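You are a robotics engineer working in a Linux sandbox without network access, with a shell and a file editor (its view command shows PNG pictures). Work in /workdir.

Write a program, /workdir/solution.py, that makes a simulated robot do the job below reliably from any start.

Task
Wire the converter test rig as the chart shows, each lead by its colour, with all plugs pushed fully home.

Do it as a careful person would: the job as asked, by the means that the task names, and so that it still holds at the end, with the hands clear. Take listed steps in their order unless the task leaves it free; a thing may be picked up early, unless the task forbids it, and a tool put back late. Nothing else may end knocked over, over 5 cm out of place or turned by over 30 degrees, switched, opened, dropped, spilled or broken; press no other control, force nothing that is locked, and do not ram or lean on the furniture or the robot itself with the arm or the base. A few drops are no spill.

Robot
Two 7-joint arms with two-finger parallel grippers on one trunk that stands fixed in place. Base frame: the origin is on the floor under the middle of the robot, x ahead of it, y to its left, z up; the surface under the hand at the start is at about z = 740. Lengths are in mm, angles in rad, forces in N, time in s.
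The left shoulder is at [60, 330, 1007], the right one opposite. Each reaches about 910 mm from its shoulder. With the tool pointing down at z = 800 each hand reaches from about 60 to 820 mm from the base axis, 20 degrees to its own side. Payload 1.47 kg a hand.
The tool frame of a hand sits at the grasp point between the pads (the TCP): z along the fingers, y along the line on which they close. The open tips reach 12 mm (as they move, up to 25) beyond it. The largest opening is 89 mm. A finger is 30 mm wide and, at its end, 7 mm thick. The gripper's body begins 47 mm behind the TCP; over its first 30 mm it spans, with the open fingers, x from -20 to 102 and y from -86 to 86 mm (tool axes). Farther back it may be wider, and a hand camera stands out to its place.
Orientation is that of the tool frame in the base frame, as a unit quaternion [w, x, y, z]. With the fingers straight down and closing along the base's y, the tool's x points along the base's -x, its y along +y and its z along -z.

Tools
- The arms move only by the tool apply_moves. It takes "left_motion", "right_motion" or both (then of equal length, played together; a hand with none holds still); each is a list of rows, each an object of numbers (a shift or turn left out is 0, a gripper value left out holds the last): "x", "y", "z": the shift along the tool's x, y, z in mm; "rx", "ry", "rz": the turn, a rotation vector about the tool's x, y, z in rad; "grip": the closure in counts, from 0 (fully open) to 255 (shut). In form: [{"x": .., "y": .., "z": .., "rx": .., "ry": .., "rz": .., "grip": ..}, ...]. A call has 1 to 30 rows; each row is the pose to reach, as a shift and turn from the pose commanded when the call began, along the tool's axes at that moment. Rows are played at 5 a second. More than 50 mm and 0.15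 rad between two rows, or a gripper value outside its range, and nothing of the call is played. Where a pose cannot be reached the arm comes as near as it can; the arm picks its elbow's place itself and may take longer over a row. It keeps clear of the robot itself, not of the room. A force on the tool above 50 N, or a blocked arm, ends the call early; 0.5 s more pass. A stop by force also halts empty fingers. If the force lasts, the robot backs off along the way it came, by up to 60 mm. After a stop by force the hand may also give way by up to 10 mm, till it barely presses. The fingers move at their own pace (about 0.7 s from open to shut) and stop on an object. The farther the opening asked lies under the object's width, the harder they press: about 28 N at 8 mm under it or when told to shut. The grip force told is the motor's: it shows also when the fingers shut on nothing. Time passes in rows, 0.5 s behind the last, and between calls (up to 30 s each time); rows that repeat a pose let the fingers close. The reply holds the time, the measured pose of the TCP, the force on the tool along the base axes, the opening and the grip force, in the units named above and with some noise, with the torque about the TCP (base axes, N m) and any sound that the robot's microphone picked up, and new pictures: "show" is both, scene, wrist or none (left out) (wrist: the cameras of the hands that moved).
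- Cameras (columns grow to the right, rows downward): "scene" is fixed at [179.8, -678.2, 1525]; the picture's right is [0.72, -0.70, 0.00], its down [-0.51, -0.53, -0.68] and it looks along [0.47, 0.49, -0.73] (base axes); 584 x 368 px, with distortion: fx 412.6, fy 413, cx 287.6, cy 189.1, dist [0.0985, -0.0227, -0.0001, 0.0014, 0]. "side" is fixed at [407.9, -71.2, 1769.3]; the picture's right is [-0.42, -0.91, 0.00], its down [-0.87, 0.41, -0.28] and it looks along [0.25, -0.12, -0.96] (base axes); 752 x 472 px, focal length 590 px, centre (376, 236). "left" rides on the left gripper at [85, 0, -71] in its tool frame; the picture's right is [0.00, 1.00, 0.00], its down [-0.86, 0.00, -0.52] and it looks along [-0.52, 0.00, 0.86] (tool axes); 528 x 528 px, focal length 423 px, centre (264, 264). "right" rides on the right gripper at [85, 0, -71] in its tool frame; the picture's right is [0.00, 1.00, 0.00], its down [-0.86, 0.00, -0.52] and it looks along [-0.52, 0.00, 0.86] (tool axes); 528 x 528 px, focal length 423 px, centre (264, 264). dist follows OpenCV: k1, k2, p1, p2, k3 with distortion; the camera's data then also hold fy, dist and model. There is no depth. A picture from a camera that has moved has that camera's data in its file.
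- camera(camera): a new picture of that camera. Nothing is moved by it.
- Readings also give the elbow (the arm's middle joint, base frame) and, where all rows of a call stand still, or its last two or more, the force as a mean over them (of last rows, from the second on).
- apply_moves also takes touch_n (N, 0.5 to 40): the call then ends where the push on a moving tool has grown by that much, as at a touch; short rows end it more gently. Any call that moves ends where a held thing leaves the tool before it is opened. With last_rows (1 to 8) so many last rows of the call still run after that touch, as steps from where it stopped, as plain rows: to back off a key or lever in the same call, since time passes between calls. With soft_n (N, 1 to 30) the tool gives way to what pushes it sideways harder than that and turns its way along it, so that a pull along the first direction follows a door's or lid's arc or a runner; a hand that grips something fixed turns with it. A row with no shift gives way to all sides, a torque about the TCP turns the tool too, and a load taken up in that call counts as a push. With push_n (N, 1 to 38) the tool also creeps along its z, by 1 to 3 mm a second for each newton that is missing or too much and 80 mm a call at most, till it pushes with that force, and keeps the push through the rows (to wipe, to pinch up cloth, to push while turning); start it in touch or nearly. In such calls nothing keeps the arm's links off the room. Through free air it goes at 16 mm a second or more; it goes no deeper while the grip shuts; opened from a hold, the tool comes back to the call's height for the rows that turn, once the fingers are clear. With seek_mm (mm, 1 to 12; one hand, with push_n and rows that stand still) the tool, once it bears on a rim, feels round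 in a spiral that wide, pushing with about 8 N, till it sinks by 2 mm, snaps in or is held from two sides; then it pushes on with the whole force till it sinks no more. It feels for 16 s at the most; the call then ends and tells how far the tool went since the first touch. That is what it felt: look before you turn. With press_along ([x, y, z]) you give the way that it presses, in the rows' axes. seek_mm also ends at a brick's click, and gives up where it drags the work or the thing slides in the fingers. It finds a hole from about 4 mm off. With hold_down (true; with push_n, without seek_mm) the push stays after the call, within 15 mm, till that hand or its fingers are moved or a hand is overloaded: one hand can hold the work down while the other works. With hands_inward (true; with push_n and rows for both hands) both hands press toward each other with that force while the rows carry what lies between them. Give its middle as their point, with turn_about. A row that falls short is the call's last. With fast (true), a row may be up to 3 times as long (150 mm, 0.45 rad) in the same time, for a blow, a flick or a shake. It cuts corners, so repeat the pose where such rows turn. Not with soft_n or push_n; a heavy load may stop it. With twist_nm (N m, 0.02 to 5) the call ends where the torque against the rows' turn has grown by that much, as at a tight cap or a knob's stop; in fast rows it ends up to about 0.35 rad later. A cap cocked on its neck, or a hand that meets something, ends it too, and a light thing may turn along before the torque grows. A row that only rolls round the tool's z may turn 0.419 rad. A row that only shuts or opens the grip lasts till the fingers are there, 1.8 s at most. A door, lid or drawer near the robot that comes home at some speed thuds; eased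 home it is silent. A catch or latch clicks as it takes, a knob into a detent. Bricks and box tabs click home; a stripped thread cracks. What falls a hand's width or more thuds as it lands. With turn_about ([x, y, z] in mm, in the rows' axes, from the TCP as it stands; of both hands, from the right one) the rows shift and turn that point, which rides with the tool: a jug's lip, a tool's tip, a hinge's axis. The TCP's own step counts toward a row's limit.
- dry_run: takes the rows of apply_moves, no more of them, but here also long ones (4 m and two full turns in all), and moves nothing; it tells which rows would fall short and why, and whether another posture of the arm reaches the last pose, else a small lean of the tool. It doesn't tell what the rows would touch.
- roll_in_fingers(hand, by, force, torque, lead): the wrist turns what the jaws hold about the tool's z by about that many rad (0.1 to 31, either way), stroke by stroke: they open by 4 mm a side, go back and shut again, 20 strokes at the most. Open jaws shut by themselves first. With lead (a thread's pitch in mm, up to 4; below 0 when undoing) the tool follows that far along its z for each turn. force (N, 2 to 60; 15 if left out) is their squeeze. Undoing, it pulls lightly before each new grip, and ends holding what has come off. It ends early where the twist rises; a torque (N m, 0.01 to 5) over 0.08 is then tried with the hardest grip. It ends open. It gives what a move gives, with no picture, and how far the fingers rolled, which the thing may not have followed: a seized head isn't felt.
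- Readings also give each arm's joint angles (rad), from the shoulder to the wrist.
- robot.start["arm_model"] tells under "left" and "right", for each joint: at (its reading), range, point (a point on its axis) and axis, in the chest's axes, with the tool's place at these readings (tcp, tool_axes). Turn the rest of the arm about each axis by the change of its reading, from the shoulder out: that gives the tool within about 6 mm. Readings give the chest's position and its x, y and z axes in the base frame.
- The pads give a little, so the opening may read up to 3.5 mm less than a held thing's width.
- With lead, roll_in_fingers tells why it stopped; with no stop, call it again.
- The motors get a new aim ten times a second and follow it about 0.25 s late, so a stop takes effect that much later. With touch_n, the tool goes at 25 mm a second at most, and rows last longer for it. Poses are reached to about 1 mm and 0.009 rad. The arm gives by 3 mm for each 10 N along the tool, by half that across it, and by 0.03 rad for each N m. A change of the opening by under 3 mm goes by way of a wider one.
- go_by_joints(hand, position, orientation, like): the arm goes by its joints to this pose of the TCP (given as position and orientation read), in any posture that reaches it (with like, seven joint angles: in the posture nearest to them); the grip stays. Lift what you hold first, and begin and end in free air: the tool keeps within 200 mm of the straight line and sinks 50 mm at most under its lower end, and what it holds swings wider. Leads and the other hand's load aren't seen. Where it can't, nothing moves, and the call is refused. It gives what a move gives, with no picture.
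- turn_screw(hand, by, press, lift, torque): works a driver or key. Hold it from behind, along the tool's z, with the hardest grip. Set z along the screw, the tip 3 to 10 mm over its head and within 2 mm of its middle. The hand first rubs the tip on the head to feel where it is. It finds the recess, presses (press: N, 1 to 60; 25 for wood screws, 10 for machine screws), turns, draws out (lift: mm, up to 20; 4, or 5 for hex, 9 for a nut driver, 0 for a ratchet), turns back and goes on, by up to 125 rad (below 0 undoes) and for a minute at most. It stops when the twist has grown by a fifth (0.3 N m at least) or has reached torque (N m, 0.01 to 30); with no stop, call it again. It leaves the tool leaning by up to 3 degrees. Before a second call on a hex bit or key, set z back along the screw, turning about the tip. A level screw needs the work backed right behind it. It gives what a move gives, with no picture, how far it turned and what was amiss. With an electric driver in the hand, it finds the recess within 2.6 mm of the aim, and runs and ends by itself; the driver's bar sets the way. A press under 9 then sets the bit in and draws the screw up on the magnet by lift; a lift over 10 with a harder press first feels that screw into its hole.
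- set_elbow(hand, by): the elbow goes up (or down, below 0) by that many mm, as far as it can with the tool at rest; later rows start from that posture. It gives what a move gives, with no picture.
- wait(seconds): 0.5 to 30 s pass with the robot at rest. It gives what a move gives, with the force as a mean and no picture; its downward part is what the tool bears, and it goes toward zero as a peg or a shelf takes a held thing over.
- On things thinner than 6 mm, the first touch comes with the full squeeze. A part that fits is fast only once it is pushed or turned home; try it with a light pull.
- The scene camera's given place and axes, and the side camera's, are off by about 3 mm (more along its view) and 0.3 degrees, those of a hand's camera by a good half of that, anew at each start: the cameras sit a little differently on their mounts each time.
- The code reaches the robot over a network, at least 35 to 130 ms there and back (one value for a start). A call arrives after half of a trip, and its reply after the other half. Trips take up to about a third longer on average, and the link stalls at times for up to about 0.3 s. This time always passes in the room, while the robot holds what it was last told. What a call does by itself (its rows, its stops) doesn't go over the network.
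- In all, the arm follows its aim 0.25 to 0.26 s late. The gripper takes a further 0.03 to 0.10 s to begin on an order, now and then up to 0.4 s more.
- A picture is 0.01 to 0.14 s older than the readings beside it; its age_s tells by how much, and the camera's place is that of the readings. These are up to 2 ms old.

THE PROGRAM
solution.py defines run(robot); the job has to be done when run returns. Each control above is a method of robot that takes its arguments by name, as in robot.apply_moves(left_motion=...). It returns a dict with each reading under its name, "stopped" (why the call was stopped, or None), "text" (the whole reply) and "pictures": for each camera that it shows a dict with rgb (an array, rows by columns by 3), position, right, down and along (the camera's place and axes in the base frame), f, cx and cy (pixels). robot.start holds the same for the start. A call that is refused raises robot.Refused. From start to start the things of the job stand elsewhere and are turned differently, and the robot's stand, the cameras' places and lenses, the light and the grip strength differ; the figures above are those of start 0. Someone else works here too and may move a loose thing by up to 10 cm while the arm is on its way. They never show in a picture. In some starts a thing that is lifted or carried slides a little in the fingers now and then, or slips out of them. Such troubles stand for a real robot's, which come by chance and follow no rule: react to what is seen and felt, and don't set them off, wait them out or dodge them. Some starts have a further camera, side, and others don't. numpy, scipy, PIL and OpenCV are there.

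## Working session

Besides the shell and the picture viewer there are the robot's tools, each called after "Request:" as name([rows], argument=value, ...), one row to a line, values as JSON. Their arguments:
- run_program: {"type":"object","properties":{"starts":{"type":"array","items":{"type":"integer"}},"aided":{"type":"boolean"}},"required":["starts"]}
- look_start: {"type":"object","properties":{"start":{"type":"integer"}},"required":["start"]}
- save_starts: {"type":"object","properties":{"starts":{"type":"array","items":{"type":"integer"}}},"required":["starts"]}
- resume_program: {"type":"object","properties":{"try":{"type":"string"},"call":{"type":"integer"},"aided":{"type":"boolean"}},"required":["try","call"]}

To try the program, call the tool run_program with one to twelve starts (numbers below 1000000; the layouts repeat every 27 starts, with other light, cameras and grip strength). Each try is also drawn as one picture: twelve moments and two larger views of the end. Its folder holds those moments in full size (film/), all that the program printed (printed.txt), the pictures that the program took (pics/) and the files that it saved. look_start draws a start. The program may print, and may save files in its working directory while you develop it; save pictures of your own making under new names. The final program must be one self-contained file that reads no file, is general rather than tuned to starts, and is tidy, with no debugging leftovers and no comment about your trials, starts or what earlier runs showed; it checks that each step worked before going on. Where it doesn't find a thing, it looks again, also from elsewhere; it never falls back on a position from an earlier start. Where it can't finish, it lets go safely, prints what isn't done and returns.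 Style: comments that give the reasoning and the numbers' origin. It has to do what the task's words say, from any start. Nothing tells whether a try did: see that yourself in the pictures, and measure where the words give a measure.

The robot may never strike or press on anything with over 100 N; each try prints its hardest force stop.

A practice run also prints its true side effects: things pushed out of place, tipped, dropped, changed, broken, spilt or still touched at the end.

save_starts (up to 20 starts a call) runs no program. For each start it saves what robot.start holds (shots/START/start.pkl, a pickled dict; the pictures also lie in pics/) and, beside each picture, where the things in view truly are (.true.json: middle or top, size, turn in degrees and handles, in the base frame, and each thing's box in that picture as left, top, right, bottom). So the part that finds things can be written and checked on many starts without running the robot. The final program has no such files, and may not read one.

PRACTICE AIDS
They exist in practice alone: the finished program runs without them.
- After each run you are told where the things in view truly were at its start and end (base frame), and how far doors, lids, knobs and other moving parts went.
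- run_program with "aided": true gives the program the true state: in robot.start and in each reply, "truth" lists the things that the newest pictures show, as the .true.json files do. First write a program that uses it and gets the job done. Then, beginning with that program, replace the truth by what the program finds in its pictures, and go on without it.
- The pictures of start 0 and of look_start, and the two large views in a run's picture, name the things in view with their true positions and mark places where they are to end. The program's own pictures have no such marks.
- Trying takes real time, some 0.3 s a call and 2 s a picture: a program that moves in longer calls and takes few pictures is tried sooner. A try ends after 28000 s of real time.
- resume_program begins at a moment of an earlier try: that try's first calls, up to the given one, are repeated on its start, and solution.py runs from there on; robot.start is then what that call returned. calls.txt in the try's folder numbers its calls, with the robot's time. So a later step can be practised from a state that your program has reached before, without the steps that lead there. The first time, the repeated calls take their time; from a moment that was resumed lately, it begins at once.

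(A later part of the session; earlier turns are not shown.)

```bash
cd /workdir && sed -n 250,264p src/e_job.py; cat src/c_hand.py src/d_cell.py
```

```text
    def lay_down(self, hand, colour, name, away=50):
        """Put the held plug on a free part of the board from which it can go into its
        socket, at least so far away from where it is now."""
        here, socket = hand.held.moved(*hand.measured()).middle, self.rig.socket(name)
        ends = [self.rig.socket(n) for n in self.sockets_of(colour)] + [p.middle for p in self.loose[colour]]
        anchor = ends[0] if ends else socket
        others = [p.middle for plugs in self.loose.values() for p in plugs]
        spots = self.rig.to_base([(x, y, 0) for x in (-160, -120) for y in range(-360, 361, 30)])
        # The shortest cable is 290 mm long and spends 80 of them on its bend at a standing plug.
        reach = max(210, np.linalg.norm((here - anchor)[:2]))
        spots = [s for s in spots if np.linalg.norm((s - anchor)[:2]) < reach and np.linalg.norm((s - here)[:2]) > away
                 and all(np.linalg.norm(s - other) > 50 for other in others)]
        spots.sort(key=lambda spot: np.linalg.norm(spot - here) + np.linalg.norm(spot - socket) + 20 * self.whim * self.random.random())
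        choice, known = None, {}
        for spot, swing in itertools.product(spots, (0, -35, 35)):

# ---------------------------------------------------------------------------
# Moving
# ---------------------------------------------------------------------------
class Arm:
    """The arm's kinematics.  Left to itself the robot lets the elbow roll down when
    the hand lies level, until the forearm rests on the table.  So postures are
    worked out here and long moves are made by the joints."""

    # Balls round forearm and wrist as (back along the forearm, along the wrist's
    # hinge, radius).  The wrist hangs in a bracket on one side of its hinge.
    BALLS = np.array([(0, 25, 45), (0, 0, 45), (0, -50, 42), (60, -50, 38), (120, -25, 40),
                      (180, 0, 45), (260, 0, 55)], float)

    def __init__(self, start, side):
        model = start["arm_model"][side]
        chest, origin = np.array(start["chest axes"], float).T, np.array(start["chest position"], float)
        self.at = np.array(model["at"])
        self.low, self.high = np.array(model["range"], float).T
        self.low[3] = 0.55  # the elbow is straight at 0.4, where the arm can no longer give
        self.points = np.array(model["point"]) @ chest.T + origin
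        self.lines = unit(np.array(model["axis"]) @ chest.T)
        self.skews = np.cross(np.eye(3), self.lines[:, None])
        self.tcp = chest @ model["tcp"] + origin
        self.tool = Rotation.from_matrix(chest @ np.array(model["tool_axes"]).T).as_matrix()
        self.shoulder = self.points[0]
        self.sign = np.sign(self.lines[0, 2])  # the left arm counts its lengthwise joints the other way

    def forward(self, angles):
        """For rows of joint angles: the TCP, the tool's axes and the balls' middles."""
        change = (np.atleast_2d(angles) - self.at)[..., None, None]
        turns = np.eye(3) + np.sin(change) * self.skews + (1 - np.cos(change)) * (self.skews @ self.skews)
        axes, shift = np.eye(3), np.zeros(3)
        for k, point in enumerate(self.points):
            if k == 5:
                wrist, forearm, hinge = axes @ point + shift, self.sign * axes @ self.lines[4], axes @ self.lines[5]
            shift = shift + (axes @ (point - turns[:, k] @ point)[..., None])[..., 0]
            axes = axes @ turns[:, k]
        balls = wrist[:, None] - self.BALLS[:, :1] * forearm[:, None] + self.BALLS[:, 1:2] * hinge[:, None]
        return axes @ self.tcp + shift, axes @ self.tool, balls

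    def settle(self, angles, misfit, rounds):
        """Damped Gauss-Newton on misfit(angles, tcp, tool, balls), shy of the joints' ends."""
        for _ in range(rounds):
            trial = angles + np.vstack([np.zeros(7), 1e-5 * np.eye(7)])
            over = np.maximum(trial - self.high + 0.2, 0) + np.maximum(self.low + 0.2 - trial, 0)
            errors = np.hstack(misfit(trial, *self.forward(trial)) + [8 * over])
            jacobian = (errors[1:] - errors[0]) / 1e-5
            step = np.linalg.solve(jacobian @ jacobian.T + 0.5 * np.eye(7), -jacobian @ errors[0])
            angles = angles + step * min(1.0, 0.4 / max(np.abs(step).max(), 1e-9))
            if np.abs(step).max() < 2e-3:
                break
        return angles, errors[0] @ errors[0]

    def postures(self, place, axes):
        """The elbow-up postures for a pose, one for each flip of the wrist, as (strain, angles)."""
        def misfit(angles, tcp, tool, balls):
            low = np.maximum(BOARD_HEIGHT + 25 + self.BALLS[:, 2] - balls[..., 2], 0)
            return [(tcp - place) / 4, 30 * np.cross(tool, axes, axis=-2).sum(-1),
                    angles[:, [2, 4]] * (1.0, 0.25), low / 40]

        # Begin with the arm upright, facing the wrist, and the last three angles exact.
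        facing = np.radians(bearing(place - 250 * axes[:, 2] - self.shoulder))
        angles = np.array([self.sign * facing, 0.5, 0, 2.0, 0, 0, 0])
        rest = self.forward(angles)[1][0].T @ axes
        first, last = np.arctan2(rest[1, 2], rest[0, 2]), np.arctan2(rest[2, 1], -rest[2, 0])
        found = []
        for flip in (0, 1):
            angles[5] = (2 * flip - 1) * np.arccos(np.clip(rest[2, 2], -1, 1))
            angles[[4, 6]] = np.radians(wrap(self.sign * np.degrees([first, last]) + 180 * flip))
            posture, strain = self.settle(angles, misfit, 40)
            tcp, tool, _ = self.forward(posture)
            if (np.linalg.norm(tcp[0] - place) < 1 and np.linalg.norm(turn_between(tool[0], axes)) < 0.01
                    and (posture > self.low + 0.08).all() and (posture < self.high - 0.08).all() and strain < 3):
                found.append((strain, posture))
        return sorted(found, key=lambda f: f[0])

    def solve(self, place, axes, like=None):
        """The easiest posture for a pose, or the one nearest to `like`; None if out of reach."""
        found = self.postures(place, axes)
        if like is not None:
            found.sort(key=lambda f: f[0] + np.linalg.norm(f[1] - like))
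        return found[0][1] if found else None

    def bend(self, angles, about, point):
        """The least change of a posture that brings the tool point `about` to a point."""
        return self.settle(angles, lambda trial, tcp, tool, _: [(tcp + tool @ about - point) / 20, trial - angles], 8)[0]

    def stages(self, first, last, about, slack):
        """Postures from first to last, enough of them to keep the tool point `about`
        within slack of a straight line when the joints turn evenly in between."""
        tcp, tool, _ = self.forward([first, last])
        a, b = tcp + tool @ about
        for count in range(1, 6):
            shares = np.arange(1, count) / count
            postures = [first] + [self.bend(first + t * (last - first), about, a + t * (b - a)) for t in shares] + [last]
            tcp, tool, _ = self.forward(in_between(postures))
            points = tcp + tool @ about - a
            along = np.clip(points @ unit(b - a), 0, np.linalg.norm(b - a))
            if np.linalg.norm(points - along[:, None] * unit(b - a), axis=1).max() < slack:
                break
        return postures[1:]


def in_between(postures):
    """Postures no more than 0.06 rad apart along a chain of them."""
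    return np.vstack([np.linspace(a, b, int(np.abs(b - a).max() / 0.06) + 2) for a, b in zip(postures, postures[1:])])


class Hand:
    """One hand, moved in base coordinates.

    Rows count from the commanded pose, which is not reported, and each call ends
    about 0.5 mm off it at random.  So the commanded pose is carried along here
    and only drawn gently towards the readings."""

    def __init__(self, job, side):
        self.job, self.robot, self.side = job, job.robot, side
        self.arm = Arm(job.robot.start, side)
        self.place, self.axes = self.measured()
        self.held, self.marks = None, None  # the plug in the tool frame, and its outline in the picture
        self.sounds = []

    def reading(self, name):
        return self.job.readings[f"{self.side}_{name}"]

    def measured(self):
        w, x, y, z = self.reading("orientation")
        return np.array(self.reading("position"), float), Rotation.from_quat([x, y, z, w]).as_matrix()

    def angles(self):
        return np.array(self.reading("joint angles"), float)

    def grips(self):
        """Whether the fingers stand at a plug's width, or that and a cable's."""
        return 2 * BODY_RADIUS - 3.5 < self.reading("width") < 2 * BODY_RADIUS + 5

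    def command(self, control, place, axes, **arguments):
        """Make a call that is to end at a pose and take in its reply; True if the hand arrived."""
        try:
            self.job.readings = reply = control(**arguments)
        except self.robot.Refused as refusal:
            raise Trouble(f"the {self.side} arm refused a move: {refusal}") from None
        self.sounds += str(reply.get("heard")).replace(",", " ").split()
        self.place, self.axes = self.measured()
        shift, twist = self.place - place, turn_between(axes, self.axes)
        arrived = not reply["stopped"] and np.linalg.norm(shift) < 5 and np.linalg.norm(twist) < 0.04
        if arrived:
            self.place, self.axes = place + 0.3 * shift, axes @ turn(0.3 * twist)
        return arrived

    def play(self, place, axes, step, opening=None, still=0, **options):
        """One call along a straight line, step mm to a row; True if the hand arrived."""
        shift, twist = self.axes.T @ (place - self.place), turn_between(self.axes, axes)
        count = int(np.clip(np.ceil(max(np.linalg.norm(shift) / step, np.linalg.norm(twist) / 0.1)), 1, 30 - still))
        rows = [dict(zip(("x", "y", "z", "rx", "ry", "rz"), map(float, np.append(shift, twist) * min(k / count, 1))))
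                for k in range(1, count + still + 1)]
        if opening is not None:
            for row in rows:
                row["grip"] = int(round(255 * (1 - opening / 89.0)))
        return self.command(self.robot.apply_moves, place, axes, **{f"{self.side}_motion": rows}, **options)

    def stuck(self):
        reason = str(self.job.readings["stopped"] or "it fell short").split(";")[0]
        return Trouble(f"the {self.side} hand stopped on its way: {reason}")

    def move(self, place, axes=None, step=30.0, opening=None):
        """A short straight move through free air."""
        axes = self.axes if axes is None else axes
        for _ in range(2):  # after a push the commanded pose can lie some mm from where it was thought to
            if self.play(place, axes, step, opening):
                return
            if self.job.readings["stopped"]:
                break
        raise self.stuck()

    def feel(self, shift, force, step=1.5):
        """Creep along shift until the push has grown by force; True at a touch."""
        self.play(self.place + shift, self.axes, step, touch_n=force)
        return bool(self.job.readings["stopped"])

    def open_to(self, opening):
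        self.play(self.place, self.axes, 1.0, opening, still=1)
        return self.reading("width")

    def glide(self, postures):
        """Go by the joints through some postures."""
        for angles in postures:
            (place,), (axes,), _ = self.arm.forward(angles)
            x, y, z, w = Rotation.from_matrix(axes).as_quat()
            if not self.command(self.robot.go_by_joints, place, axes, hand=self.side, position=place.tolist(),
                                orientation=[float(v) for v in (w, x, y, z)], like=angles.tolist()):
                raise self.stuck()


def hand_points(opening):
    """Points about 12 mm apart on the outside of the hand: (pads, all the rest)."""
    def skin(low, high):
        sides = [np.linspace(a, b, int(np.ceil((b - a) / 12)) + 1) for a, b in zip(low, high)]
        points = np.array(np.meshgrid(*sides)).reshape(3, -1).T
        return points[box_distance(points, low, high) > -1e-6]

    boxes = finger_boxes(opening)
    pads, rest = boxes[::5], [b for k, b in enumerate(boxes) if k % 5] + list(HAND_BOXES)
    return np.vstack([skin(*b) for b in pads]), np.vstack([skin(*b) for b in rest])


def hand_distance(place, axes, opening, points):
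    """Distance from the hand to the nearest of some points in the room."""
    if not len(points):
        return np.inf
    local = (points - place) @ axes
    return min(box_distance(local, *box).min() for box in finger_boxes(opening) + list(HAND_BOXES))


def held_plug(lean, bite, flipped=False, slide=0.0):
    """The plug in the tool frame when its pin leans from -x (flipped: +x) towards the
    fingers' direction by lean and its axis lies `bite` inside the pads' outermost corner.
    Unless the pads slide towards the pin, the shoulder stands 3.5 mm proud of them, so
    that it meets the panel first."""
    sin, cos, side = np.sin(np.radians(lean)), np.cos(np.radians(lean)), -1 if flipped else 1
    axis, outward = np.array([-side * cos, 0, sin]), np.array([side * sin, 0, cos])
    along = PAD_HALF * cos + PAD_END * sin + 3.5 - slide - SHOULDER
    return Plug(along * axis + (PAD_HALF * abs(sin) + PAD_END * cos - bite) * outward, axis)


def is_pinched(held):
    """Whether the pads reach past the axis somewhere along the plug's body."""
    x, _, z = held.spine()[2:8].T
    return np.minimum(PAD_HALF - np.abs(x), PAD_END - z).max() > 0.8


def pose_for(held, middle, axis, across):
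    """Tool pose that puts a held plug at middle and along axis, with the fingers
    closing as nearly as possible along `across`."""
    def frame(a, b):
        b = unit(b - a * (a @ b))
        return np.column_stack([a, b, np.cross(a, b)])

    axes = frame(axis, across) @ frame(held.axis, np.array([0.0, 1.0, 0.0])).T
    return middle - axes @ held.middle, axes


def upright_pose(held, tip, yaw):
    """Tool pose with the plug upright, its tip at `tip`, the fingers pointing towards yaw."""
    return pose_for(held, tip + PIN_TIP * UP, -UP, heading(yaw - 90))



# ---------------------------------------------------------------------------
# Getting about and looking
# ---------------------------------------------------------------------------
# The pads stand 7 mm off a plug on either side, or 3 mm where it has close neighbours.
OPENING, NARROW_OPENING, WIDE_OPENING = 26.0, 18.0, 89.0
PADS, HULL = ({opening: hand_points(opening)[k] for opening in (OPENING, NARROW_OPENING)} for k in (0, 1))
# The cable of a lead that is plugged in arches up to 200 mm over the rig.
LOOPS = ((-60, -260, 0), (150, 260, 240))


class Cell:
    """The robot and what it knows of the room.  One hand works while the other is parked."""

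    def __init__(self, robot):
        self.robot, self.readings = robot, robot.start
        self.hands = {side: Hand(self, side) for side in ("left", "right")}
        self.active, self.rig = None, None
        self.mounts = {side: np.zeros(6) for side in self.hands}
        self.whites = {side: np.full(3, 135.0, np.float32) for side in self.hands}
        self.sightings = []  # (view, sockets in the rig frame, their pixels)
        self.plugged = {}  # socket: colour of the plug in it

    def standing_points(self):
        """Points along the plugs that stand in their sockets."""
        points = [self.rig.socket(name) + h * UP for name in self.plugged for h in range(0, 45, 6)]
        return np.array(points).reshape(-1, 3)

    def clearance(self, place, axes, opening=OPENING):
        """Room round the hand; the pads alone may touch the board or a panel."""
        return min(self.rig.distance(place + HULL[opening] @ axes.T).min(),
                   hand_distance(place, axes, opening, self.standing_points()) - BODY_RADIUS)

    def pad_clearance(self, place, axes, opening=OPENING):
        return self.rig.distance(place + PADS[opening] @ axes.T).min()

    def arm_clearance(self, arm, postures):
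        return (self.rig.distance(arm.forward(postures)[2]) - arm.BALLS[:, 2]).min()

    def reach(self, hand, place, axes):
        """A posture for a pose that keeps the arm off the table, or None."""
        for _, posture in hand.arm.postures(place, axes):
            if not self.rig or self.arm_clearance(hand.arm, posture) > 10:
                return posture
        return None

    def room_along(self, hand, postures):
        """The least room that arm, hand and held plug have along a chain of postures."""
        postures = in_between(postures)
        room = [self.arm_clearance(hand.arm, postures) + 5]
        for place, axes in zip(*hand.arm.forward(postures)[:2]):
            room += [self.clearance(place, axes), self.pad_clearance(place, axes)]
            if hand.held:
                spine = hand.held.moved(place, axes).spine()
                apart = np.linalg.norm(spine[:, None] - self.standing_points(), axis=2).min(initial=np.inf)
                room += [self.rig.distance(spine).min() - BODY_RADIUS, apart - 2 * BODY_RADIUS]
        return min(room)

    def route(self, hand, goals):
        """Postures that lead through the goals, or None if there is no free way: straight
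        to the first goal if that leaves room, else over the lowest arch that does."""
        arm, first = hand.arm, hand.angles()
        if not self.rig:
            return goals
        about = hand.held.middle if hand.held else np.zeros(3)
        tcp, tool, _ = arm.forward([first, goals[0]])
        ends = tcp + tool @ about
        at_start = self.room_along(hand, [first, first])
        wanted = min(15.0, at_start - 2, self.room_along(hand, goals + goals[-1:]) - 2)
        room, best = -np.inf, None
        for level in ends[:, 2].min() + np.array([0, 40, 80, 130, 190]):
            corners = [first] + [arm.bend(q, about, np.append(p[:2], level))
                                 for q, p in zip((first, goals[0]), ends) if p[2] < level - 5] + goals[:1]
            slack = 15 if hand.held else 40  # a held plug has a cable to drag
            postures = [q for a, b in zip(corners, corners[1:]) for q in arm.stages(a, b, about, slack)] + goals[1:]
            room, best = max((room, best), (self.room_along(hand, [first] + postures), postures), key=lambda r: r[0])
            if room >= wanted:
                break
        return best if room > min(3.0, at_start - 1) else None

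    def travel(self, hand, place, axes, opening):
        """A long move.  The fingers make it at the narrower of their two openings."""
        if self.active not in (None, hand):
            self.park(self.active)
        posture = self.reach(hand, place, axes)
        postures = None if posture is None else self.route(hand, [posture])
        if postures is None:
            raise Trouble(f"the {hand.side} hand has no free way to {np.round(place)}")
        self.active = hand
        if not hand.held and hand.reading("width") > opening + 3:
            hand.open_to(opening)
        hand.glide(postures)
        if not hand.held and hand.reading("width") < opening - 3:
            hand.open_to(opening)

    def park(self, hand):
        """Ahead of its own shoulder and outward, a hand is out of the other's way and high over the table."""
        place = hand.arm.shoulder + (340, np.sign(hand.arm.shoulder[1]) * 130, 30)
        self.travel(hand, place, attitude(bearing(place - hand.arm.shoulder), 0), hand.reading("width"))
        self.active = None

    def hands_for(self, point):
        """Both hands, the handier first.  A change of hands is worth 150 mm of reach."""
        return sorted(self.hands.values(),
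                      key=lambda hand: np.linalg.norm(point - hand.arm.shoulder) - 150 * (hand is self.active))

    def snap(self, hand):
        picture = self.robot.camera(camera=hand.side)["pictures"][hand.side]
        view = View(picture, hand.side, hand.reading("width"), self.mounts[hand.side])
        if self.rig:
            self.whites[hand.side] = view.balance(self.rig, self.whites[hand.side])
        return view

    def look(self, target, distance, hands=None, aside=0.0, swing=0.0, tilts=(20, 31, 45, 60, 75)):
        """A picture of a point, from the first tilt within reach; at 31 the camera looks
        straight down.  swing turns the hand from the shoulder's line, aside shifts it."""
        for hand, tilt in itertools.product(hands or self.hands_for(target), tilts):
            axes = attitude(bearing(target - hand.arm.shoulder) + swing, tilt)
            sight = unit(axes @ (CAMERA_AXES[2] - 0.1 * CAMERA_AXES[1]))  # above the middle, clear of the fingers
            place = target - distance * sight - axes @ CAMERA_PLACE + aside * axes[:, 1]
            place[2] = max(place[2], BOARD_HEIGHT + 170)
            among_loops = self.rig and self.plugged and box_distance(self.rig.to_rig(place), *LOOPS) < 0
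            if not among_loops and self.reach(hand, place, axes) is not None:
                self.travel(hand, place, axes, WIDE_OPENING)
                return self.snap(hand)
        raise Trouble(f"no hand can look at {np.round(target)}")

    def locate_rig(self):
        """Find the rig in the fixed cameras, or else by a sweep of the table, then by its rings."""
        for spot in (None, (650, -200), (650, 150), (650, -550), (450, -200)):
            self.rig, self.sightings = None, []
            with going_on():
                if spot:
                    views = [self.look(np.append(spot, BOARD_HEIGHT), 480)]
                else:
                    views = [View(self.robot.camera(camera=name)["pictures"][name], name)
                             for name in self.robot.start["pictures"] if name not in self.hands]
                score, self.rig = find_rig_roughly(views)
                if score < 0.45:
                    raise Trouble("the rig does not show from here")
                view = self.look(self.rig.to_base((25, 0, 50)), 340, tilts=(31, 45, 60))
                count, self.rig = align_rings(view, self.rig)
                if count >= (3 if self.plugged else 5):  # plugs and their cables cover rings
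                    self.learn(view)
                    return
        raise Trouble("the rig is nowhere to be seen")

    def learn(self, view):
        """Fit the rig's place and both cameras' mounts to all the rings seen so far."""
        rings = {name: find_ring(view, self.rig, name) for name in SOCKETS}
        rings = {name: middle for name, middle in rings.items() if middle is not None}
        if not rings:
            return
        self.sightings.append((view, [SOCKETS[name] for name in rings], view.project(list(rings.values()))))
        spread = np.tile([1.8] * 3 + [0.003] * 3, 2)  # the stated error of a hand camera's mount

        def misfit(x):
            errors = [x[4:] / spread, [(x[2] - BOARD_HEIGHT) / 10]]
            for seen, sockets, pixels in self.sightings:
                seen.remount(x[4:10] if seen.camera == "left" else x[10:])
                errors.append((seen.project(Rig(x[:3], x[3]).to_base(sockets)) - pixels).ravel() / 0.4)
            return np.concatenate(errors)

        start = np.r_[self.rig.origin, self.rig.yaw, self.mounts["left"], self.mounts["right"]]
        x = least_squares(misfit, start, loss="soft_l1", x_scale=np.r_[1, 1, 1, 0.3, spread]).x
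        self.rig, self.mounts = Rig(x[:3], x[3]), {"left": x[4:10], "right": x[10:]}
        view.remount(self.mounts[view.camera])

    def calibrate(self, hand):
        """Seen from three sides, the rings tell an error of the mount from one of the rig's place."""
        targets = self.rig.to_base([(0, y, 50) for y in ((100, 160) if hand.side == "left" else (-50, -150))])
        for distance, swing, tilts in ((200, 20, (70,)), (250, -60, (31, 45, 60)), (250, 60, (20, 31, 45, 60))):
            for share, target in itertools.product((1.0, 0.5), targets):
                with contextlib.suppress(Trouble):  # out of reach: a nearer socket or a smaller swing will do
                    self.learn(self.look(target, distance, [hand], swing=share * swing, tilts=tilts))
                    break
```

```bash
cd /workdir && cat src/a_model.py src/b2_held.py
```

```text
"""Wire the converter test rig: five patch leads, ten banana plugs.

The plugs lie flat and the sockets face up, so every plug has to be turned by a
right angle.  A hand takes it by the body, leaning a little over the cable, and
then lies down nearly level over the rig, which stands the plug upright.  The
hand camera finds the plug, the grip and the socket; the force sensor finds the
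board, the panel and the hole.

Units: mm, N, s; angles in degrees unless they are joint angles.
"""
import collections
import contextlib
import itertools

import cv2
import numpy as np
from scipy.optimize import least_squares
from scipy.spatial.transform import Rotation

UP = np.array([0.0, 0.0, 1.0])

# ---------------------------------------------------------------------------
# The kit, measured from close pictures.  Rig frame: the origin lies on the
# board under the middle of the front row of sockets; x runs to the back of the
# rig, y to the left and z up.
# ---------------------------------------------------------------------------
SOCKETS = {
    "SUPPLY +": (0, 170, 62), "SUPPLY -": (0, 130, 62),
    "AMMETER A": (0, 73, 52), "AMMETER COM": (0, 33, 52),
    "CONVERTER IN +": (55, -25, 46), "CONVERTER IN -": (0, -25, 46),
    "CONVERTER OUT +": (55, -75, 46), "CONVERTER OUT -": (0, -75, 46),
    "LOAD 1": (0, -133, 42), "LOAD 2": (0, -173, 42),
}
RING_INNER, RING_OUTER = 7.0, 9.5  # radii of the ring printed round each hole
# Solid parts as (lowest corner, highest corner).
SOLIDS = {
    "table": ((-600, -900, -60), (400, 900, -8)),
    "board": ((-200, -390, -8), (150, 390, 0)),
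    "plinth": ((-38, -206, 0), (110, 206, 12)),
    "supply": ((-26, 105, 0), (98, 195, 62)),
    "ammeter": ((-26, 11, 0), (98, 95, 52)),
    "converter": ((-26, -100, 0), (98, 0, 46)),
    "load": ((-26, -195, 0), (98, -111, 42)),
    "resistor": ((45, -188, 0), (73, -118, 72)),
    "chart": ((155, -380, 0), (350, 380, 265)),  # all the room in which it may stand
}
# The chart is a full-size plan of the rig on a card that leans back, somewhere behind it.
CHART_ORIGIN, CHART_SLOPE = (260, 0, 119), 60
BOARD_HEIGHT = 748.0  # first guess only: the stated table height plus the board

# A plug, along its axis from its middle towards the pin.
PIN_TIP, SHOULDER, BODY_END, TAIL_END = 27.5, 10.5, -17.5, -27.5
BODY_RADIUS, PIN_RADIUS = 6.0, 2.0
TAIL_RADII = (4.0, 2.7)  # at the body and at the cable
PIN_LENGTH = PIN_TIP - SHOULDER
EMPTY = np.inf  # how far its plug stands out of an empty socket
PIN_BALL = 26.1  # from behind, the pin's end looks like a ball round this point

COLOURS = ("black", "red", "yellow", "green", "blue")
# Hue of each plastic as r, g, b over the largest of the three, once the board's
# grey has been made neutral.  That takes out the light and the camera's cast.
HUES = {"red": (1, 0.31, 0.27), "yellow": (1, 0.85, 0.25),
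        "green": (0.41, 1, 0.53), "blue": (0.34, 0.53, 1)}
# Parts of the rig that have a lead's colour; the black one is the supply's display.
CAMOUFLAGE = {"yellow": ((-27, 10, 11), (99, 96, 53)), "green": ((44, -189, 42), (74, -117, 73)),
              "black": ((54, 122, 62), (80, 178, 64))}

# The hand camera in the tool frame: its place and, as rows, right, down, along.
CAMERA_PLACE = np.array([85.0, 0.0, -70.4])
CAMERA_AXES = np.array([[0, 1, 0], [-0.856, 0, -0.517], [-0.517, 0, 0.856]])
# A finger pad spans x = -15..15 and ends at z = 25.3 when nearly shut (found by
# touching the board).
PAD_HALF, PAD_END = 15.0, 25.3
# The rest of the hand in the tool frame, measured with the other hand's camera:
# palm, housing, the block on its back, camera, camera stalk, wrist.
HAND_BOXES = (((-21, -53, -77), (32, 53, -45)), ((-33, -51, -150), (38, 51, -77)),
              ((-55, -21, -119), (-29, 21, -76)), ((69, -13, -97), (108, 13, -62)),
              ((36, -6, -122), (80, 6, -85)), ((-45, -45, -290), (45, 45, -150)))


class Trouble(Exception):
    """A step did not work; the message says what was seen or felt."""


@contextlib.contextmanager
def going_on():
    """For a step that may fail without ending the job: say what went wrong and go on."""
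    try:
        yield
    except Trouble as trouble:
        print(f"Going on, although {trouble}.")


def unit(v):
    v = np.asarray(v, float)
    return v / np.maximum(np.linalg.norm(v, axis=-1, keepdims=True), 1e-9)


def turn(vector):
    """Matrix of a rotation vector in rad."""
    return Rotation.from_rotvec(vector).as_matrix()


def turn_between(a, b):
    """Rotation vector, in the axes of frame a, that takes a to b."""
    return Rotation.from_matrix(a.T @ b).as_rotvec()


def heading(yaw, rise=0.0):
    """Unit vector(s) with the given bearing and elevation."""
    yaw, rise = np.broadcast_arrays(np.radians(yaw), np.radians(rise))
    return np.stack([np.cos(yaw) * np.cos(rise), np.sin(yaw) * np.cos(rise), np.sin(rise)], -1)


def bearing(v):
    return float(np.degrees(np.arctan2(v[1], v[0])))


def wrap(angle):
    return (angle + 180.0) % 360.0 - 180.0


def attitude(yaw, tilt):
    """Tool axes with the camera's side towards yaw and the fingers swung from
    straight down towards that side by tilt."""
    x, z = heading(yaw, tilt), heading(yaw, tilt - 90.0)
    return np.column_stack([x, np.cross(z, x), z])


def ramp(x, zero, one):
    return np.clip((x - zero) / (one - zero), 0.0, 1.0)


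def box_corners(low, high):
    return np.array(np.meshgrid(*zip(low, high)), float).reshape(3, -1).T


def box_distance(points, low, high):
    """Signed distance of points from a box; negative inside."""
    low, high = np.asarray(low, float), np.asarray(high, float)
    q = np.abs(points - (low + high) / 2) - (high - low) / 2
    return np.linalg.norm(np.maximum(q, 0), axis=-1) + np.minimum(q.max(-1), 0)


class Rig:
    """Where the rig stands."""

    def __init__(self, origin, yaw):
        self.origin, self.yaw = np.array(origin, float), float(yaw)
        self.axes = turn(UP * np.radians(yaw))

    def to_base(self, points):
        return np.asarray(points, float) @ self.axes.T + self.origin

    def to_rig(self, points):
        return (np.asarray(points, float) - self.origin) @ self.axes

    def socket(self, name):
        return self.to_base(SOCKETS[name])

    def floor(self, point):
        """Height of the board under a point, or of the table beside the board."""
        low, high = SOLIDS["board"]
        local = self.to_rig(point)[:2]
        return self.origin[2] + (high if (local > low[:2]).all() and (local < high[:2]).all() else low)[2]

    def distance(self, points, skip=()):
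        """Distance of points from the nearest solid part."""
        local = self.to_rig(points)
        return np.min([box_distance(local, *box) for name, box in SOLIDS.items() if name not in skip], axis=0)

    def hides(self, eye, points):
        """Which points have a solid part between them and the eye."""
        start = self.to_rig(eye)
        step = self.to_rig(points) - start
        step = np.where(np.abs(step) < 1e-6, 1e-6, step)
        hidden = np.zeros(step.shape[:-1], bool)
        for low, high in SOLIDS.values():
            a, b = (np.add(low, 1.5) - start) / step, (np.add(high, -1.5) - start) / step
            enter, leave = np.minimum(a, b).max(-1), np.maximum(a, b).min(-1)
            hidden |= (enter < leave) & (enter < 1) & (leave > 0)
        return hidden


class Plug:
    """A plug's middle and the direction in which its pin points."""

    def __init__(self, middle, axis, score=0.0):
        self.middle, self.axis, self.score = np.array(middle, float), unit(axis), score

    def at(self, along):
        return self.middle + along * self.axis

    def spine(self):
        """Points along the plug, from tail to tip."""
        return self.middle + np.linspace(TAIL_END, PIN_TIP, 12)[:, None] * self.axis

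    def moved(self, place, axes):
        return Plug(place + axes @ self.middle, axes @ self.axis, self.score)

    def seen_from(self, place, axes):
        return Plug(axes.T @ (self.middle - place), axes.T @ self.axis, self.score)


def standing_plug(socket, height=0.0):
    """A plug in a socket, with its shoulder this far above the panel."""
    return Plug(socket + (SHOULDER + height) * UP, -UP)


def landmarks(view, plug):
    """Parts of a plug's outline as seen from behind, each as (pixels, normals): the
    shoulder's rim, the back with its tail, the end of the pin, the body's flanks."""
    sight = unit(plug.middle - view.place)
    aside = unit(np.cross(plug.axis, sight))
    nearer = np.cross(plug.axis, aside)

    def arc(along, radius, angles, first=nearer):
        cos, sin, _ = heading(np.ravel(angles)).T[..., None]
        return plug.at(along) + radius * (cos * first + sin * aside), cos * aside - sin * first

    def flanks(alongs, radii):
        points = plug.middle + np.outer(alongs, plug.axis)
        sides = [points + side * np.outer(np.broadcast_to(radii, len(alongs)), aside) for side in (-1, 1)]
        return np.vstack(sides), np.vstack([np.gradient(side, axis=0) for side in sides])

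    both, tail = np.array([[-1], [1]]), (-26, -24.5, -23)
    parts = ([arc(SHOULDER, BODY_RADIUS, np.arange(-60, 61, 7.5))],
             [arc(BODY_END, BODY_RADIUS, np.arange(-45, 46, 15.0)), arc(BODY_END, BODY_RADIUS, both * (115, 125, 135)),
              arc(TAIL_END, TAIL_RADII[1], both * (90, 105, 120, 130)),
              flanks(tail, np.interp(tail, (TAIL_END, BODY_END), TAIL_RADII[::-1]))],
             [arc(PIN_BALL, PIN_RADIUS, np.arange(-75, 76, 15.0), np.cross(sight, aside)),
              flanks((24, 25, 26), PIN_RADIUS)],
             [flanks(np.linspace(BODY_END + 2, SHOULDER - 2, 8), BODY_RADIUS)])
    found = []
    for part in parts:
        points, tangents = (np.vstack(column) for column in zip(*part))
        pixels = view.project(points)
        found.append((pixels, unit(view.project(points + 0.1 * unit(tangents)) - pixels)[:, ::-1] * (1, -1)))
    return found


def edge_fit(view, pixels, normals, shifts):
    """How well a curve lies on edges at each of some shifts, 0 to 1.  Edges serve
    where colour does not: between the pads, and yellow on the yellow ammeter."""
    if "slopes" not in view.maps:
        image = cv2.GaussianBlur(view.log, (0, 0), 0.7)
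        view.maps["slopes"] = [cv2.Sobel(image, cv2.CV_32F, *order) / 8 for order in ((1, 0), (0, 1))]
    across, down = (sample_pixels(slope, pixels + shifts[:, None]) for slope in view.maps["slopes"])
    normal = np.linalg.norm(across * normals[:, :1] + down * normals[:, 1:], axis=2)
    tangent = np.linalg.norm(across * normals[:, 1:] - down * normals[:, :1], axis=2)
    strength = np.maximum(normal - tangent, 0)
    return (strength / (strength + 0.08)).mean(1)


def fit_held(views, held, doubt):
    """Where a plug last known as `held`, give or take doubt mm, lies in the fingers:
    (plug, pixels of rim, back and tip), or None.  Print behind the pin can pass for
    the pin, so over the rig it takes several pictures: only the plug stays put in them."""
    view = views[0]
    place, axes = view.tool_pose()
    grid, expected = pixel_grid(5, 24, 0.25), np.zeros(2)
    marks, fits = [], []
    for k, (pixels, normals) in enumerate(landmarks(view, held.moved(place, axes))[:3]):
        shifts = grid + expected
        fit = np.min([edge_fit(v, pixels, normals, shifts) for v in views], axis=0)
        if k == 2:  # the pin shows only beyond the rim, and by 30 px at the most
            beyond = (pixels.mean(0) + shifts - marks[0])[:, 1]
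            fit *= (beyond > 3) & (beyond < 30)
        best = np.argmax(fit - 0.005 * np.linalg.norm((shifts - expected) * (2, 1), axis=1))
        marks.append(pixels.mean(0) + shifts[best])
        fits.append(fit[best])
        if k == 0:
            expected = shifts[best]
    if min(fits[:2]) < 0.35:
        return None
    weights = np.array([3.0, 1.0, 3.0 * (fits[2] > 0.35)])[:, None]  # the back is good to 1 px, the others to a third

    def posed(x):
        return Plug(held.middle + x[:3], held.axis + x[3:] / 15)

    def misfit(x):
        now = [pixels.mean(0) for pixels, _ in landmarks(view, posed(x).moved(place, axes))[:3]]
        # A picture hardly tells depth: 1 px of error would pass for 2 mm of it.  So that is held fast.
        return np.r_[(weights * np.subtract(now, marks)).ravel(), x / doubt, 2 * x[:3] @ unit(held.middle - CAMERA_PLACE)]

    return posed(least_squares(misfit, np.zeros(6), loss="soft_l1").x), np.array(marks)


def standing_height(view, rig, name, colour):
    """How far a plug's shoulder stands above a socket's panel: EMPTY if the hole
    shows, None if neither the hole nor a plug of that colour does."""
    if ring_map(view, rig, name, 2).max() > 0.75:  # with a plug in it, a ring matches by 0.66 at the most
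        return EMPTY
    shifts, best = pixel_grid(2, 1, 0.5), (0.0, 0.0)  # the camera's pose is good to a pixel or two
    for height in np.arange(-2, PIN_LENGTH, 0.5):
        plug = standing_plug(rig.socket(name), height)
        rim, back, _, flanks = (edge_fit(view, *part, shifts) for part in landmarks(view, plug))
        best = max(best, ((0.3 * rim + 0.45 * back + 0.25 * flanks).max(), height))
    fit, height = best
    body = standing_plug(rig.socket(name), height).spine()[2:7]
    # A standing plug fits by 0.65, yellow on the yellow ammeter by 0.5, the panel's print by 0.35.
    return height if fit > 0.45 and view.sample(view.likeness(colour), body).mean() > 0.6 else None
```

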